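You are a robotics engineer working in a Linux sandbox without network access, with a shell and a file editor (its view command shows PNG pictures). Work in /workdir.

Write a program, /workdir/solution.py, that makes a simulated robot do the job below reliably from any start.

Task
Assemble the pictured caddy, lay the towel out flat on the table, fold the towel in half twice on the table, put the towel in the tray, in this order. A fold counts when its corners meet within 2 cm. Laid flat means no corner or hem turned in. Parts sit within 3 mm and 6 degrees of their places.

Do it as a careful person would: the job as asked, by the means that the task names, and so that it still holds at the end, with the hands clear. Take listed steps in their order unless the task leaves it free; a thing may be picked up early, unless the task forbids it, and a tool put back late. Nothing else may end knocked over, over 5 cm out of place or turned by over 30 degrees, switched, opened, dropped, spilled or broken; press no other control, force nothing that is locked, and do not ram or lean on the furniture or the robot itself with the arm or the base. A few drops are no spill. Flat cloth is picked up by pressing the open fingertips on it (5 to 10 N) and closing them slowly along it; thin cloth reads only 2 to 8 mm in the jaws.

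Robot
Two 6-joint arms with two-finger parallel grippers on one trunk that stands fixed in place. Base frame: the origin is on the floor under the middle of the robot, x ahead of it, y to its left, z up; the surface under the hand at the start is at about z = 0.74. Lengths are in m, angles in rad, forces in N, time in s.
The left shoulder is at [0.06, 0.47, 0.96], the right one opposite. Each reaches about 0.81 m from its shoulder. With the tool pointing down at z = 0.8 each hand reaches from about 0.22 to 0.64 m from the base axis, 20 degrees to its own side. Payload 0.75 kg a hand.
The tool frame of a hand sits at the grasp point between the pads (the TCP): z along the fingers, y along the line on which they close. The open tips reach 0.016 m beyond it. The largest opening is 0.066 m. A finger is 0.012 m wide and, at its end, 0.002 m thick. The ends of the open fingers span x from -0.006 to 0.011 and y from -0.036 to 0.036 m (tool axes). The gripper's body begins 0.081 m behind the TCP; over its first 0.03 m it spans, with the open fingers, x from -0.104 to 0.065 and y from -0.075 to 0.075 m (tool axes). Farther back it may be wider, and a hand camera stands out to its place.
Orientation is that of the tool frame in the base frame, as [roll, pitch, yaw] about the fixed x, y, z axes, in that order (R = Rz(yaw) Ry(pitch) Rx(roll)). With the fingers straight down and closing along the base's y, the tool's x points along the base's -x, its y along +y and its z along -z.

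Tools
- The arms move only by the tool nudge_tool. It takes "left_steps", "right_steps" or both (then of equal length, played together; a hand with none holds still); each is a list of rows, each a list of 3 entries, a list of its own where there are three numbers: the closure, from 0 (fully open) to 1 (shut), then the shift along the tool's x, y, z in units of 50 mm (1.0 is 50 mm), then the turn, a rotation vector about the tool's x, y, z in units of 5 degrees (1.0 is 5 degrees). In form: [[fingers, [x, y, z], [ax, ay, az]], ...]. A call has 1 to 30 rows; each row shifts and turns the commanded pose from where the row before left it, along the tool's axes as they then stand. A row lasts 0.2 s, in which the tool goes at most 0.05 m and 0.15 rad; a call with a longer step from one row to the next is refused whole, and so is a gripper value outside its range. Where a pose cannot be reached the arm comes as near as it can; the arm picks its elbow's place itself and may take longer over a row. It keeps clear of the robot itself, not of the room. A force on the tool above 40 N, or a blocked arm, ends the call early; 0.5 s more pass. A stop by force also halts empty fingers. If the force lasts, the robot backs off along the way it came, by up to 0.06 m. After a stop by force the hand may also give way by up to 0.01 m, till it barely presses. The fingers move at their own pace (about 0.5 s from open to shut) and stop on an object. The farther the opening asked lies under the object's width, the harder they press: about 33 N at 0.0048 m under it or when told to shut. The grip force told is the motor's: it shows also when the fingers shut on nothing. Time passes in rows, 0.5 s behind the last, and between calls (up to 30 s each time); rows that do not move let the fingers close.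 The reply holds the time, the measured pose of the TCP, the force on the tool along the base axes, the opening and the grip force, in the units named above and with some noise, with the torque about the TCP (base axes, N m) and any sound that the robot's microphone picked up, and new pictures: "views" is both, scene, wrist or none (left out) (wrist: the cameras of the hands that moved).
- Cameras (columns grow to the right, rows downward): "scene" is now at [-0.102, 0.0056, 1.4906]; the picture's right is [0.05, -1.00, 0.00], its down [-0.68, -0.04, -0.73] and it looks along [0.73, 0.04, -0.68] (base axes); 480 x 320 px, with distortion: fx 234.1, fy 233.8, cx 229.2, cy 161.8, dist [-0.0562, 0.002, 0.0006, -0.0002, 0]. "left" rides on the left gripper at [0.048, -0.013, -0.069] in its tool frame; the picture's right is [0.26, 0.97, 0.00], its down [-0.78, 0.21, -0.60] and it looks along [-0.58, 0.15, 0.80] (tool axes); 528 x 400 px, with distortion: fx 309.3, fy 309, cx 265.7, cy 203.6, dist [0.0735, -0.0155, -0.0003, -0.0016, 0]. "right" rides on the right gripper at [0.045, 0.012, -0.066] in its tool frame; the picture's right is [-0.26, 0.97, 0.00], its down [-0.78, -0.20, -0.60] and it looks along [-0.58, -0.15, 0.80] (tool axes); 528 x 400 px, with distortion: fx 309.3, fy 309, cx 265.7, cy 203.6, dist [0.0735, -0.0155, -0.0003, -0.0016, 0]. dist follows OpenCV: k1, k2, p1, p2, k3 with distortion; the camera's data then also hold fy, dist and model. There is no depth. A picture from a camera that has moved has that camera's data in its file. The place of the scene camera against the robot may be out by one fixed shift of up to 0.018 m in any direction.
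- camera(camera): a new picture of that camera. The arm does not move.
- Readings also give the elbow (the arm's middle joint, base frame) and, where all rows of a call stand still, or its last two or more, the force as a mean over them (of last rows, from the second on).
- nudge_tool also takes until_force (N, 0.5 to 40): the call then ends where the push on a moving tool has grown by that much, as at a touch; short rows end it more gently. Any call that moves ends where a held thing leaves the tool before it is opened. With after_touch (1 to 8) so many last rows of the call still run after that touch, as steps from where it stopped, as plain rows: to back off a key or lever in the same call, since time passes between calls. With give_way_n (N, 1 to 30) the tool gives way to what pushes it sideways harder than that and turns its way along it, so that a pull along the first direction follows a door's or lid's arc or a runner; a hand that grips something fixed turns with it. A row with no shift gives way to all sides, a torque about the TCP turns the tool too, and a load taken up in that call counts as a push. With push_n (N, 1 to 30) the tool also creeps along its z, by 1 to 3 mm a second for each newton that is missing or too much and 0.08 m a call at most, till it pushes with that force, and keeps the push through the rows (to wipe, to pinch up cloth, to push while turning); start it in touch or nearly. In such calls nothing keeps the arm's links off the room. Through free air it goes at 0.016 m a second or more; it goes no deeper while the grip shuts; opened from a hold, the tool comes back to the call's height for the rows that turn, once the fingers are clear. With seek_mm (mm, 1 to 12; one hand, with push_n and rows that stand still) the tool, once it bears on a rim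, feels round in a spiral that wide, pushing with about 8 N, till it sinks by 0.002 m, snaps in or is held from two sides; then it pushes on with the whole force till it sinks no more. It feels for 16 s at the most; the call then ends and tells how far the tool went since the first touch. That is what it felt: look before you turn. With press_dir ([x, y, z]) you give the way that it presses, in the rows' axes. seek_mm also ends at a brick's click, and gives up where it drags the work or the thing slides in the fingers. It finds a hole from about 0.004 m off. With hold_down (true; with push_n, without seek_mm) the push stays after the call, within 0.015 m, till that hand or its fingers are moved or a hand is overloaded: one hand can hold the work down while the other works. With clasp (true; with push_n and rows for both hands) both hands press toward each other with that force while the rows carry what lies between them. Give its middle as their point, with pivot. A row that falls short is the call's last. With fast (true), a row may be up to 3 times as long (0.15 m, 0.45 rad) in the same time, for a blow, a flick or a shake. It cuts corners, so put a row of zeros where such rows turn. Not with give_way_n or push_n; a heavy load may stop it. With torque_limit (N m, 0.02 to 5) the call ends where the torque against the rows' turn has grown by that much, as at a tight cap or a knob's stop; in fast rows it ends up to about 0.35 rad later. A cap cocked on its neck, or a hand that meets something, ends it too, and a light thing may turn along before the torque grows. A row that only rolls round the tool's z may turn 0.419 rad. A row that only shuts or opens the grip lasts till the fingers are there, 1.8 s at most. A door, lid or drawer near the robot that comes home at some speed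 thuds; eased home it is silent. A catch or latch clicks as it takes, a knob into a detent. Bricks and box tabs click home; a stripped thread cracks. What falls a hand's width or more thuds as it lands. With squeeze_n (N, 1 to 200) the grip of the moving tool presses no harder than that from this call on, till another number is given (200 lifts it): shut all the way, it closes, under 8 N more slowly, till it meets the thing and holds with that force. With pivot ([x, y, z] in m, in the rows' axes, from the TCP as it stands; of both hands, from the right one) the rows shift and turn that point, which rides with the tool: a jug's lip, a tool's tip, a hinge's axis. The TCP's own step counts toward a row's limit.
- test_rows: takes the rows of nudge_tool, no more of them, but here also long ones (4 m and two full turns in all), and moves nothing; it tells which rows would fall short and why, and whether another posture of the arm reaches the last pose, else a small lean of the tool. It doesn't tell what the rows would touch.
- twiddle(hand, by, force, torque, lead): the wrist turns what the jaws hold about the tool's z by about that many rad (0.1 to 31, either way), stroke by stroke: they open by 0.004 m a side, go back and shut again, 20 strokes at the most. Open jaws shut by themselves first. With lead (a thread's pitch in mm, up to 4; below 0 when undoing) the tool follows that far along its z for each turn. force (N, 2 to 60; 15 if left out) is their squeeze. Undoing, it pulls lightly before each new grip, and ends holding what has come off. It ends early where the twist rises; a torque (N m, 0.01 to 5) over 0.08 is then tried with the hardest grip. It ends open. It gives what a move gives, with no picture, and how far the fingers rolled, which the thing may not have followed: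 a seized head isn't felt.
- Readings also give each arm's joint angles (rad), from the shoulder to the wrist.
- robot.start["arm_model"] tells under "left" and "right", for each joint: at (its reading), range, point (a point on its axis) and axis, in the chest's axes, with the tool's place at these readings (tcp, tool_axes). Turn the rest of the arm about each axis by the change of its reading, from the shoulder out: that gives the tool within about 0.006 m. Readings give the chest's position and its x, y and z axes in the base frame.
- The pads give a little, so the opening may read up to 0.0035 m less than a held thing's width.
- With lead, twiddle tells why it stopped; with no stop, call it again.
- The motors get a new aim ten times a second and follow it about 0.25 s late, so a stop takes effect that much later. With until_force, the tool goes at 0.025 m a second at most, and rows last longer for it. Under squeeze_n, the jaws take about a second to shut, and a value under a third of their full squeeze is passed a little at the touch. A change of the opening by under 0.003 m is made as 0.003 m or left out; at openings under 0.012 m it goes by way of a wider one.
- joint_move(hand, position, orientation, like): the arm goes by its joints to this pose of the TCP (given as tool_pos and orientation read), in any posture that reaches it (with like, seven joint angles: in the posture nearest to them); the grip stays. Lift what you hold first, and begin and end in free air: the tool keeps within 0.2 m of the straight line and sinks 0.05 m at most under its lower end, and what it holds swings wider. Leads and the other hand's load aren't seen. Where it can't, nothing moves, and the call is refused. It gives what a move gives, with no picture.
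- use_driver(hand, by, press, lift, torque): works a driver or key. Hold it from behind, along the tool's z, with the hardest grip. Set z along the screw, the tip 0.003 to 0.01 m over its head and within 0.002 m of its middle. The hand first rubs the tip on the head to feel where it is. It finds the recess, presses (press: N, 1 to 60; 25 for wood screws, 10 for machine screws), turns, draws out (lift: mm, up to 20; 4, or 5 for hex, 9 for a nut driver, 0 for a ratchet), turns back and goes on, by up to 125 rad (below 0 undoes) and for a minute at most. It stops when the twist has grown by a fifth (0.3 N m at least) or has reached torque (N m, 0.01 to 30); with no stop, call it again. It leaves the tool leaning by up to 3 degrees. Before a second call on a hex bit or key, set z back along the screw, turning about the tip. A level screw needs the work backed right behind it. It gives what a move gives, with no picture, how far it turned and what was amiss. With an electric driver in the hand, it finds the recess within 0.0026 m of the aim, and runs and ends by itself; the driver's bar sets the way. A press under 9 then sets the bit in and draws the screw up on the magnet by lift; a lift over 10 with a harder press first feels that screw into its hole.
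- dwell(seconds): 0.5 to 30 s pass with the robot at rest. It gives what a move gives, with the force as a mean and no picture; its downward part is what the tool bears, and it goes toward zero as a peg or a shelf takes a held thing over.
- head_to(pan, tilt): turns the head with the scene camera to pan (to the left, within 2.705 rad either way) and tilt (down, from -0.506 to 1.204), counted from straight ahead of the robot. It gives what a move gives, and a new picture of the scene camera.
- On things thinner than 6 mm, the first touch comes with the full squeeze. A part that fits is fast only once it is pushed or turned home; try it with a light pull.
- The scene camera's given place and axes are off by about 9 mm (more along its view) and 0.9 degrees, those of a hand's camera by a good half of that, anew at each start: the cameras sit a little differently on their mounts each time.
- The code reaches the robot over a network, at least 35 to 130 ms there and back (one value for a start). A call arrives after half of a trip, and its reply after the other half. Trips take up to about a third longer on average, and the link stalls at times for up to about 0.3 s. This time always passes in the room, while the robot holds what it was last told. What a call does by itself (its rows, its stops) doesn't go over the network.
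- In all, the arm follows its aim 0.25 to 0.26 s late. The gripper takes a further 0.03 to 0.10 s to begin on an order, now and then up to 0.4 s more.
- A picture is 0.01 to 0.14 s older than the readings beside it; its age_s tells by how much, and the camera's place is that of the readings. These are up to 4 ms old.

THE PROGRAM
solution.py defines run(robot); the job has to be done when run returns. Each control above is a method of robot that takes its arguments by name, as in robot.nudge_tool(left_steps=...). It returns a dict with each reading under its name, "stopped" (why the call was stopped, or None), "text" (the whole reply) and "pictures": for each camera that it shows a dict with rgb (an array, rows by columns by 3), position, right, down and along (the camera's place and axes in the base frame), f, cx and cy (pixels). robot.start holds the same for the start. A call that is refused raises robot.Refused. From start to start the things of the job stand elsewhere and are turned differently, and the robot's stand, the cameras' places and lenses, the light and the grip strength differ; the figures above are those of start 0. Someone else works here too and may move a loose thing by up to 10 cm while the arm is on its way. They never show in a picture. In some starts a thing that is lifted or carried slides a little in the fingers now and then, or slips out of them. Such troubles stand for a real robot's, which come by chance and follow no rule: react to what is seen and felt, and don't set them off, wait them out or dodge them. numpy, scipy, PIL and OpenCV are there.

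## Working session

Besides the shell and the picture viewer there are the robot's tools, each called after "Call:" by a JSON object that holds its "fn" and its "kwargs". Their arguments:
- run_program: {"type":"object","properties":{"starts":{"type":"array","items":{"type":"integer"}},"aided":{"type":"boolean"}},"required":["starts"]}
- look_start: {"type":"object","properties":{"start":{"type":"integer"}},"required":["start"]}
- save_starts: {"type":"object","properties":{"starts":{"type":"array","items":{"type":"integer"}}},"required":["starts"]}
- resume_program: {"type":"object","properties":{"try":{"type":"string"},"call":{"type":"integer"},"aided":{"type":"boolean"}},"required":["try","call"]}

Start 0 reads:
t: 0.0
left_tool_pos: [0.2865, 0.0445, 1.0382]
left_orientation: [3.128, -0.007, 3.14]
left_ft_force: [-0.2, 0.8, -0.4]
left_torque: [0.01, -0.01, 0.0]
left_grip_width: 0.0659
left_gripper_force: 0.2
left_joint angles: [1.082, 0.463, 0.0, 0.988, 0.002, 1.707, 1.079]
left_elbow: [0.1481, 0.305, 1.2019]
right_tool_pos: [0.3486, -0.231, 1.0852]
right_orientation: [-3.134, -0.008, -3.14]
right_ft_force: [0.4, 0.1, 0.3]
right_torque: [-0.04, -0.04, -0.01]
right_grip_width: 0.0659
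right_gripper_force: 0.0
right_joint angles: [0.691, 0.063, 0.0, 1.41, 0.0, 1.681, 0.689]
right_elbow: [0.1209, -0.4201, 1.2559]
chest position: [-0.0, 0.0002, 0.96]
chest axes: [[1.0, 0.0004, 0.0], [-0.0004, 1.0, 0.0], [0.0, 0.0, 1.0]]
head pan, tilt: [0.054, 0.754]
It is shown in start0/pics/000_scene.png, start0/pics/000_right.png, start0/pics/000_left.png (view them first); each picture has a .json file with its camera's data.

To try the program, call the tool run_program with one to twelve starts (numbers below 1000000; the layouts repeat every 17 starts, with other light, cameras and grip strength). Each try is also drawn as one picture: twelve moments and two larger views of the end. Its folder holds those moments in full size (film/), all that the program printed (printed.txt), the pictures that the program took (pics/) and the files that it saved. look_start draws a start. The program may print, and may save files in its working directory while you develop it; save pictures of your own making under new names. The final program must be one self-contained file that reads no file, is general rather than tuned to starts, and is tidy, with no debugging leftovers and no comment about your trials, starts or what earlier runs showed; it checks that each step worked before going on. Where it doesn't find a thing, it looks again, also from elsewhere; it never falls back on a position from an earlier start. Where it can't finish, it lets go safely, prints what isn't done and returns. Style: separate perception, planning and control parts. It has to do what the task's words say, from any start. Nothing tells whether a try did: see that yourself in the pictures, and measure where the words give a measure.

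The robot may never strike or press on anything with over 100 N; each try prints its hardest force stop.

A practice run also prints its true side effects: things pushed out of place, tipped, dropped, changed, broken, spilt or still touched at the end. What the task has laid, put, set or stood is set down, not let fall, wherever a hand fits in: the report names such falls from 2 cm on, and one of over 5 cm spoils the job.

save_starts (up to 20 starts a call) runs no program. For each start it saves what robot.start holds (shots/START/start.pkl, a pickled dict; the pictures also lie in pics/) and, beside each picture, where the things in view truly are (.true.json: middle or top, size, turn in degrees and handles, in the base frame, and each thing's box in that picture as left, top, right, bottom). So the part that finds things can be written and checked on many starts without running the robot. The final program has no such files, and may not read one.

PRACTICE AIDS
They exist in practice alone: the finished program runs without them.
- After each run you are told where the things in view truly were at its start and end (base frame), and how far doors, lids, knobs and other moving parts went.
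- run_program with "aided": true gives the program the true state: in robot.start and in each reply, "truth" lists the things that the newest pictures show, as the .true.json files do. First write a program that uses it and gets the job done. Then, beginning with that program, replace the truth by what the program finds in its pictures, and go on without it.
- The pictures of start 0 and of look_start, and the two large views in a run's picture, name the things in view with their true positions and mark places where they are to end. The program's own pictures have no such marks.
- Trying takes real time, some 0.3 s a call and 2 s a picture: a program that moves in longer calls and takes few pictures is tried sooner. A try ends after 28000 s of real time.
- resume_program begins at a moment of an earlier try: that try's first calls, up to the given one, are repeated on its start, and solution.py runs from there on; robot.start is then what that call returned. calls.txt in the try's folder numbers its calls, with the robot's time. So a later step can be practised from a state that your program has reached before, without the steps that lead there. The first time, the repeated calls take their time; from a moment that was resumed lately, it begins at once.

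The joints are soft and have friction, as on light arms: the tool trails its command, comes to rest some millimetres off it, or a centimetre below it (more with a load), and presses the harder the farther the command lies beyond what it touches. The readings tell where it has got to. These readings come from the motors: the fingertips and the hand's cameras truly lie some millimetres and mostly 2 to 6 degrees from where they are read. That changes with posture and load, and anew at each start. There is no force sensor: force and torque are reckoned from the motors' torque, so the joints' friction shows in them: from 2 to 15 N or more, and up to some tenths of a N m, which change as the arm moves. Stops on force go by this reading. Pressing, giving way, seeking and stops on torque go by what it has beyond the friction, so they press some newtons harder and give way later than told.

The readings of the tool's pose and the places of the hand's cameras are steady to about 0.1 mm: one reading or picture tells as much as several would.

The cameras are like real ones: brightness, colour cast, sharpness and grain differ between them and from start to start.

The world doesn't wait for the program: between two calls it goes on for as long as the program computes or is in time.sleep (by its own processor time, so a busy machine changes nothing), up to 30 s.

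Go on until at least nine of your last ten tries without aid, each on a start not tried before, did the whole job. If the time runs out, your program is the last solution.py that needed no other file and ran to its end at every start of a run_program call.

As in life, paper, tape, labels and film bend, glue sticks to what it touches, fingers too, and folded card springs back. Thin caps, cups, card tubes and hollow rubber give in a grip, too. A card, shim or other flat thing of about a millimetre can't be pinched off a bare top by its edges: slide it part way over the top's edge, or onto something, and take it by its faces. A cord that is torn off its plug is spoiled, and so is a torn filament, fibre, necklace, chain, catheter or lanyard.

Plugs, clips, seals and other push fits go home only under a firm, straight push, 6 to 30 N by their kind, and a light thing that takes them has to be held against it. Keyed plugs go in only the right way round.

```bash
cd /workdir; ls -laR . | head -50; nproc; free -g; python3 -c "import numpy, scipy, cv2, PIL; print(numpy.__version__, scipy.__version__, cv2.__version__, PIL.__version__)"; python3 --version; pip list 2>/dev/null
```

```text
.:
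total 16
drwxr-xr-x  4 agent agent 4096 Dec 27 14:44 .
drwxr-xr-x 22 root  root  4096 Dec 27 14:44 ..
drwxr-xr-x  2 agent agent 4096 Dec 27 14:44 pics
drwxr-xr-x  3 agent agent 4096 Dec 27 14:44 start0

./pics:
total 8
drwxr-xr-x 2 agent agent 4096 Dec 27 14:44 .
drwxr-xr-x 4 agent agent 4096 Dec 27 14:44 ..

./start0:
total 12
drwxr-xr-x 3 agent agent 4096 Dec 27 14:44 .
drwxr-xr-x 4 agent agent 4096 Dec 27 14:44 ..
drwxr-xr-x 2 agent agent 4096 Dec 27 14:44 pics

./start0/pics:
total 800
drwxr-xr-x 2 agent agent   4096 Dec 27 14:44 .
drwxr-xr-x 3 agent agent   4096 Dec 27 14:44 ..
-rw-r--r-- 1 agent agent    275 Jan  1  1970 000_left.json
-rw-r--r-- 1 agent agent 318610 Jan  1  1970 000_left.png
-rw-r--r-- 1 agent agent    280 Jan  1  1970 000_right.json
-rw-r--r-- 1 agent agent 271705 Jan  1  1970 000_right.png
-rw-r--r-- 1 agent agent    274 Jan  1  1970 000_scene.json
-rw-r--r-- 1 agent agent 203425 Jan  1  1970 000_scene.png
2
               total        used        free      shared  buff/cache   available
Mem:               3           0           3           0           0           3
Swap:              0           0           0
2.3.5 1.16.1 4.12.0 12.3.0
Python 3.13.15
```

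View /workdir/start0/pics/000_scene.png

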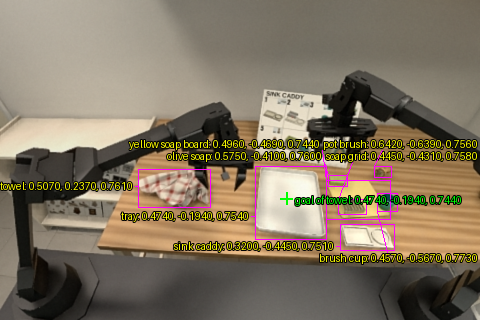

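View /workdir/start0/pics/000_right.png

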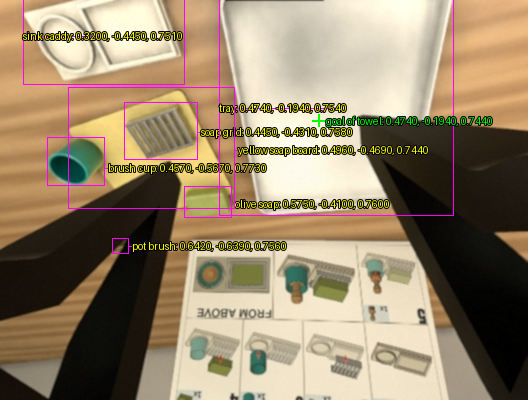

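View /workdir/start0/pics/000_left.png

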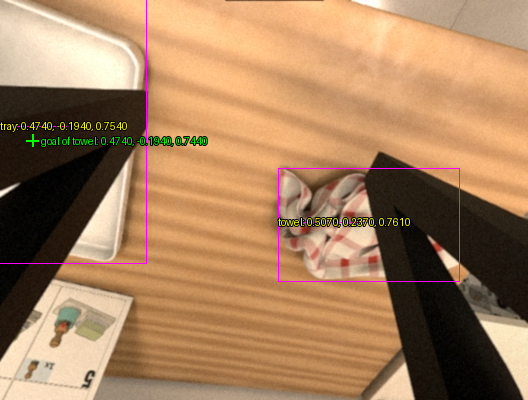

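Call:
{"fn": "save_starts", "kwargs": {"starts": [0,1,2,3,4,5,6,7,8,9,10,11,12,13,14,15,16]}}

```text
shots/0: start.pkl, pics/000_scene.true.json, pics/000_right.true.json, pics/000_left.true.json
shots/1: start.pkl, pics/000_scene.true.json, pics/000_right.true.json, pics/000_left.true.json
shots/2: start.pkl, pics/000_scene.true.json, pics/000_right.true.json, pics/000_left.true.json
shots/3: start.pkl, pics/000_scene.true.json, pics/000_right.true.json, pics/000_left.true.json
shots/4: start.pkl, pics/000_scene.true.json, pics/000_right.true.json, pics/000_left.true.json
shots/5: start.pkl, pics/000_scene.true.json, pics/000_right.true.json, pics/000_left.true.json
shots/6: start.pkl, pics/000_scene.true.json, pics/000_right.true.json, pics/000_left.true.json
shots/7: start.pkl, pics/000_scene.true.json, pics/000_right.true.json, pics/000_left.true.json
shots/8: start.pkl, pics/000_scene.true.json, pics/000_right.true.json, pics/000_left.true.json
shots/9: start.pkl, pics/000_scene.true.json, pics/000_right.true.json, pics/000_left.true.json
shots/10: start.pkl, pics/000_scene.true.json, pics/000_right.true.json, pics/000_left.true.json
shots/11: start.pkl, pics/000_scene.true.json, pics/000_right.true.json, pics/000_left.true.json
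shots/12: start.pkl, pics/000_scene.true.json, pics/000_right.true.json, pics/000_left.true.json
shots/13: start.pkl, pics/000_scene.true.json, pics/000_right.true.json, pics/000_left.true.json
shots/14: start.pkl, pics/000_scene.true.json, pics/000_right.true.json, pics/000_left.true.json
shots/15: start.pkl, pics/000_scene.true.json, pics/000_right.true.json, pics/000_left.true.json
shots/16: start.pkl, pics/000_scene.true.json, pics/000_right.true.json, pics/000_left.true.json
```

```bash
cd /workdir; cat start0/pics/*.json; ls -R shots | head -40
```

```text
{"position": [0.2391, 0.0299, 1.108], "right": [-0.2557, 0.9667, 0.0142], "down": [0.7799, 0.1975, 0.594], "along": [0.5714, 0.163, -0.8044], "f": 309.3, "cx": 265.7, "cy": 203.6, "fy": 309.0, "dist": [0.0735, -0.0155, -0.0003, -0.0016, 0], "model": "radial", "age_s": 0.022}{"position": [0.3038, -0.2175, 1.1513], "right": [0.2527, 0.9674, -0.0096], "down": [0.7817, -0.1983, 0.5913], "along": [0.5701, -0.157, -0.8064], "f": 309.3, "cx": 265.7, "cy": 203.6, "fy": 309.0, "dist": [0.0735, -0.0155, -0.0003, -0.0016, 0], "model": "radial", "age_s": 0.029}{"position": [-0.102, 0.0056, 1.4906], "right": [0.0539, -0.9985, 0.0], "down": [-0.683, -0.0369, -0.7295], "along": [0.7285, 0.0393, -0.684], "f": 234.1, "cx": 229.2, "cy": 161.8, "fy": 233.8, "dist": [-0.0562, 0.002, 0.0006, -0.0002, 0], "model": "radial", "age_s": 0.034}shots:
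0
1
10
11
12
13
14
15
16
2
3
4
5
6
7
8
9

shots/0:
pics
start.pkl

shots/0/pics:
000_left.json
000_left.png
000_left.true.json
000_right.json
000_right.png
000_right.true.json
000_scene.json
000_scene.png
000_scene.true.json

shots/1:
pics
start.pkl

shots/1/pics:
000_left.json
```

```bash
cd /workdir; cat shots/0/pics/000_scene.true.json; echo; python3 -c "
import pickle, numpy as np
d=pickle.load(open('shots/0/start.pkl','rb'))
def show(d,ind=0):
    for k,v in d.items():
        if isinstance(v,dict):
            print(' '*ind+k); show(v,ind+2)
        elif isinstance(v,np.ndarray): print(' '*ind+k, v.shape, v.dtype)
        else: print(' '*ind+k, repr(v))
show(d)
"
```

```text
{"time_s": 0.0, "things": [{"name": "sink caddy", "centre": [0.32, -0.445, 0.751], "size": [0.164, 0.076, 0.022], "yaw": -92.0, "tilt": 0, "foot_top_z": [0.74, 0.762], "box": [340, 224, 394, 250]}, {"name": "soap grid", "centre": [0.445, -0.431, 0.758], "size": [0.08, 0.056, 0.02], "yaw": -84.0, "tilt": 0, "foot_top_z": [0.748, 0.768], "box": [338, 199, 366, 214]}, {"name": "brush cup", "centre": [0.457, -0.567, 0.773], "size": [0.052, 0.052, 0.05], "yaw": 96.0, "tilt": 0, "foot_top_z": [0.748, 0.798], "box": [377, 193, 397, 211]}, {"name": "olive soap", "centre": [0.575, -0.41, 0.76], "size": [0.068, 0.044, 0.024], "yaw": -93.0, "tilt": 0, "foot_top_z": [0.748, 0.772], "box": [328, 175, 347, 186]}, {"name": "pot brush", "centre": [0.642, -0.639, 0.756], "size": [0.038, 0.038, 0.084], "yaw": 52.0, "tilt": 96, "foot_top_z": [0.729, 0.784], "box": [374, 166, 391, 177]}, {"name": "towel", "centre": [0.507, 0.237, 0.761], "corners": [[0.476, 0.389, 0.766], [0.433, 0.115, 0.752], [0.549, 0.145, 0.741], [0.538, 0.428, 0.75]], "top_z": 0.818, "own_corners": [[0.552, 0.225, 0.741], [0.433, 0.115, 0.752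], [0.53, 0.194, 0.797], [0.53, 0.418, 0.741]], "lies_open": 0.25, "box": [138, 169, 210, 207]}, {"name": "table", "top": [0.645, -0.41, 0.74], "size": [1.77, 0.78], "yaw": 90.0}, {"name": "towel tray", "top": [0.474, -0.194, 0.744], "size": [0.234, 0.304], "yaw": -96.0}, {"name": "tray", "centre": [0.474, -0.194, 0.754], "size": [0.24, 0.31, 0.028], "yaw": -96.0, "tilt": 0, "foot_top_z": [0.74, 0.768], "box": [255, 166, 326, 239]}, {"name": "yellow soap board", "centre": [0.496, -0.469, 0.744], "size": [0.19, 0.18, 0.008], "yaw": -84.0, "tilt": 0, "foot_top_z": [0.74, 0.748], "box": [326, 180, 390, 219]}]}
stopped None
text 't: 0.0\nleft_tool_pos: [0.2865, 0.0445, 1.0382]\nleft_orientation: [3.128, -0.007, 3.14]\nleft_ft_force: [-0.2, 0.8, -0.4]\nleft_torque: [0.01, -0.01, 0.0]\nleft_grip_width: 0.0659\nleft_gripper_force: 0.2\nleft_joint angles: [1.082, 0.463, 0.0, 0.988, 0.002, 1.707, 1.079]\nleft_elbow: [0.1481, 0.305, 1.2019]\nright_tool_pos: [0.3486, -0.231, 1.0852]\nright_orientation: [-3.134, -0.008, -3.14]\nright_ft_force: [0.4, 0.1, 0.3]\nright_torque: [-0.04, -0.04, -0.01]\nright_grip_width: 0.0659\nright_gripper_force: 0.0\nright_joint angles: [0.691, 0.063, 0.0, 1.41, 0.0, 1.681, 0.689]\nright_elbow: [0.1209, -0.4201, 1.2559]\nchest position: [-0.0, 0.0002, 0.96]\nchest axes: [[1.0, 0.0004, 0.0], [-0.0004, 1.0, 0.0], [0.0, 0.0, 1.0]]\nhead pan, tilt: [0.054, 0.754]'
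t 0.0
left_tool_pos [0.2865, 0.0445, 1.0382]
left_orientation [3.128, -0.007, 3.14]
left_ft_force [-0.2, 0.8, -0.4]
left_torque [0.01, -0.01, 0.0]
left_grip_width 0.0659
left_gripper_force 0.2
left_joint angles [1.082, 0.463, 0.0, 0.988, 0.002, 1.707, 1.079]
left_elbow [0.1481, 0.305, 1.2019]
right_tool_pos [0.3486, -0.231, 1.0852]
right_orientation [-3.134, -0.008, -3.14]
right_ft_force [0.4, 0.1, 0.3]
right_torque [-0.04, -0.04, -0.01]
right_grip_width 0.0659
right_gripper_force 0.0
right_joint angles [0.691, 0.063, 0.0, 1.41, 0.0, 1.681, 0.689]
right_elbow [0.1209, -0.4201, 1.2559]
chest position [-0.0, 0.0002, 0.96]
chest axes [[1.0, 0.0004, 0.0], [-0.0004, 1.0, 0.0], [0.0, 0.0, 1.0]]
head pan, tilt [0.054, 0.754]
pictures
  scene
    position (3,) float64
    right (3,) float64
    down (3,) float64
    along (3,) float64
    f 234.1
    cx 229.2
    cy 161.8
    fy 233.8
    dist (5,) float64
    model 'radial'
    age_s 0.034
    rgb (320, 480, 3) uint8
  right
    position (3,) float64
    right (3,) float64
    down (3,) float64
    along (3,) float64
    f 309.3
    cx 265.7
    cy 203.6
    fy 309.0
    dist (5,) float64
    model 'radial'
    age_s 0.029
    rgb (400, 528, 3) uint8
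  left
    position (3,) float64
    right (3,) float64
    down (3,) float64
    along (3,) float64
    f 309.3
    cx 265.7
    cy 203.6
    fy 309.0
    dist (5,) float64
    model 'radial'
    age_s 0.022
    rgb (400, 528, 3) uint8
arm_model
  left
    at [1.08123, 0.46321, 0.0, 0.98716, 0.00122, 1.70658, 1.07914]
    range [[-3.05433, 3.05433], [-1.81514, 1.22173], [0.0, 0.0], [0.03491, 3.10669], [-3.05433, 3.05433], [-1.8326, 2.19911], [-3.05433, 3.05433]]
    point [[0.06, 0.47, -0.048], [0.06, 0.47, 0.0], [0.06, 0.47, 0.0], [0.1481, 0.3047, 0.2418], [0.2414, 0.1294, 0.2658], [0.2881, 0.0418, 0.2778], [0.2872, 0.0432, 0.1731]]
    axis [[0.0, 0.0, -1.0], [0.8826, 0.4702, 0.0], [0.0, 0.0, 0.0], [0.8826, 0.4702, 0.0], [-0.4668, 0.8762, -0.1201], [0.8826, 0.47, -0.0013], [0.0084, -0.0131, 0.9999]]
    slides [False, False, False, False, False, False, False]
    tcp [0.2865, 0.0444, 0.0781]
    tool_axes [[-1.0, 0.0015, 0.0076], [0.0016, 0.9999, 0.0131], [-0.0076, 0.0131, -0.9999]]
  right
    at [0.6915, 0.06336, 0.0, 1.40953, 0.00052, 1.68145, 0.68871]
    range [[-3.05433, 3.05433], [-1.81514, 1.22173], [0.0, 0.0], [0.03491, 3.10669], [-3.05433, 3.05433], [-1.8326, 2.19911], [-3.05433, 3.05433]]
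    point [[0.06, -0.47, -0.0481], [0.06, -0.47, 0.0], [0.06, -0.47, 0.0], [0.1204, -0.42, 0.2956], [0.2737, -0.2931, 0.3152], [0.3504, -0.2296, 0.3249], [0.3493, -0.2304, 0.2202]]
    axis [[0.0, 0.0, 1.0], [-0.6377, 0.7703, 0.0], [0.0, 0.0, 0.0], [-0.6377, 0.7703, 0.0], [0.7666, 0.6346, 0.0977], [-0.6377, 0.7703, 0.0006], [-0.0102, -0.0077, -0.9999]]
    slides [False, False, False, False, False, False, False]
    tcp [0.3484, -0.2311, 0.1252]
    tool_axes [[-1.0, -0.002, 0.0094], [-0.002, 1.0, -0.0077], [-0.0094, -0.0077, -0.9999]]
```

```bash
cd /workdir; mkdir -p dev view; python3 -c "
import cv2, numpy as np
ims=[cv2.imread(f'shots/{i}/pics/000_scene.png') for i in range(17)]
for i,im in enumerate(ims): cv2.putText(im,str(i),(5,25),0,1,(0,0,255),2)
ims.append(np.zeros_like(ims[0]))
cv2.imwrite('view/a.png',np.vstack([np.hstack(ims[r*3:r*3+3]) for r in range(3)]))
cv2.imwrite('view/b.png',np.vstack([np.hstack(ims[r*3:r*3+3]) for r in range(3,6)]))
"
```

```text
(no output)
```

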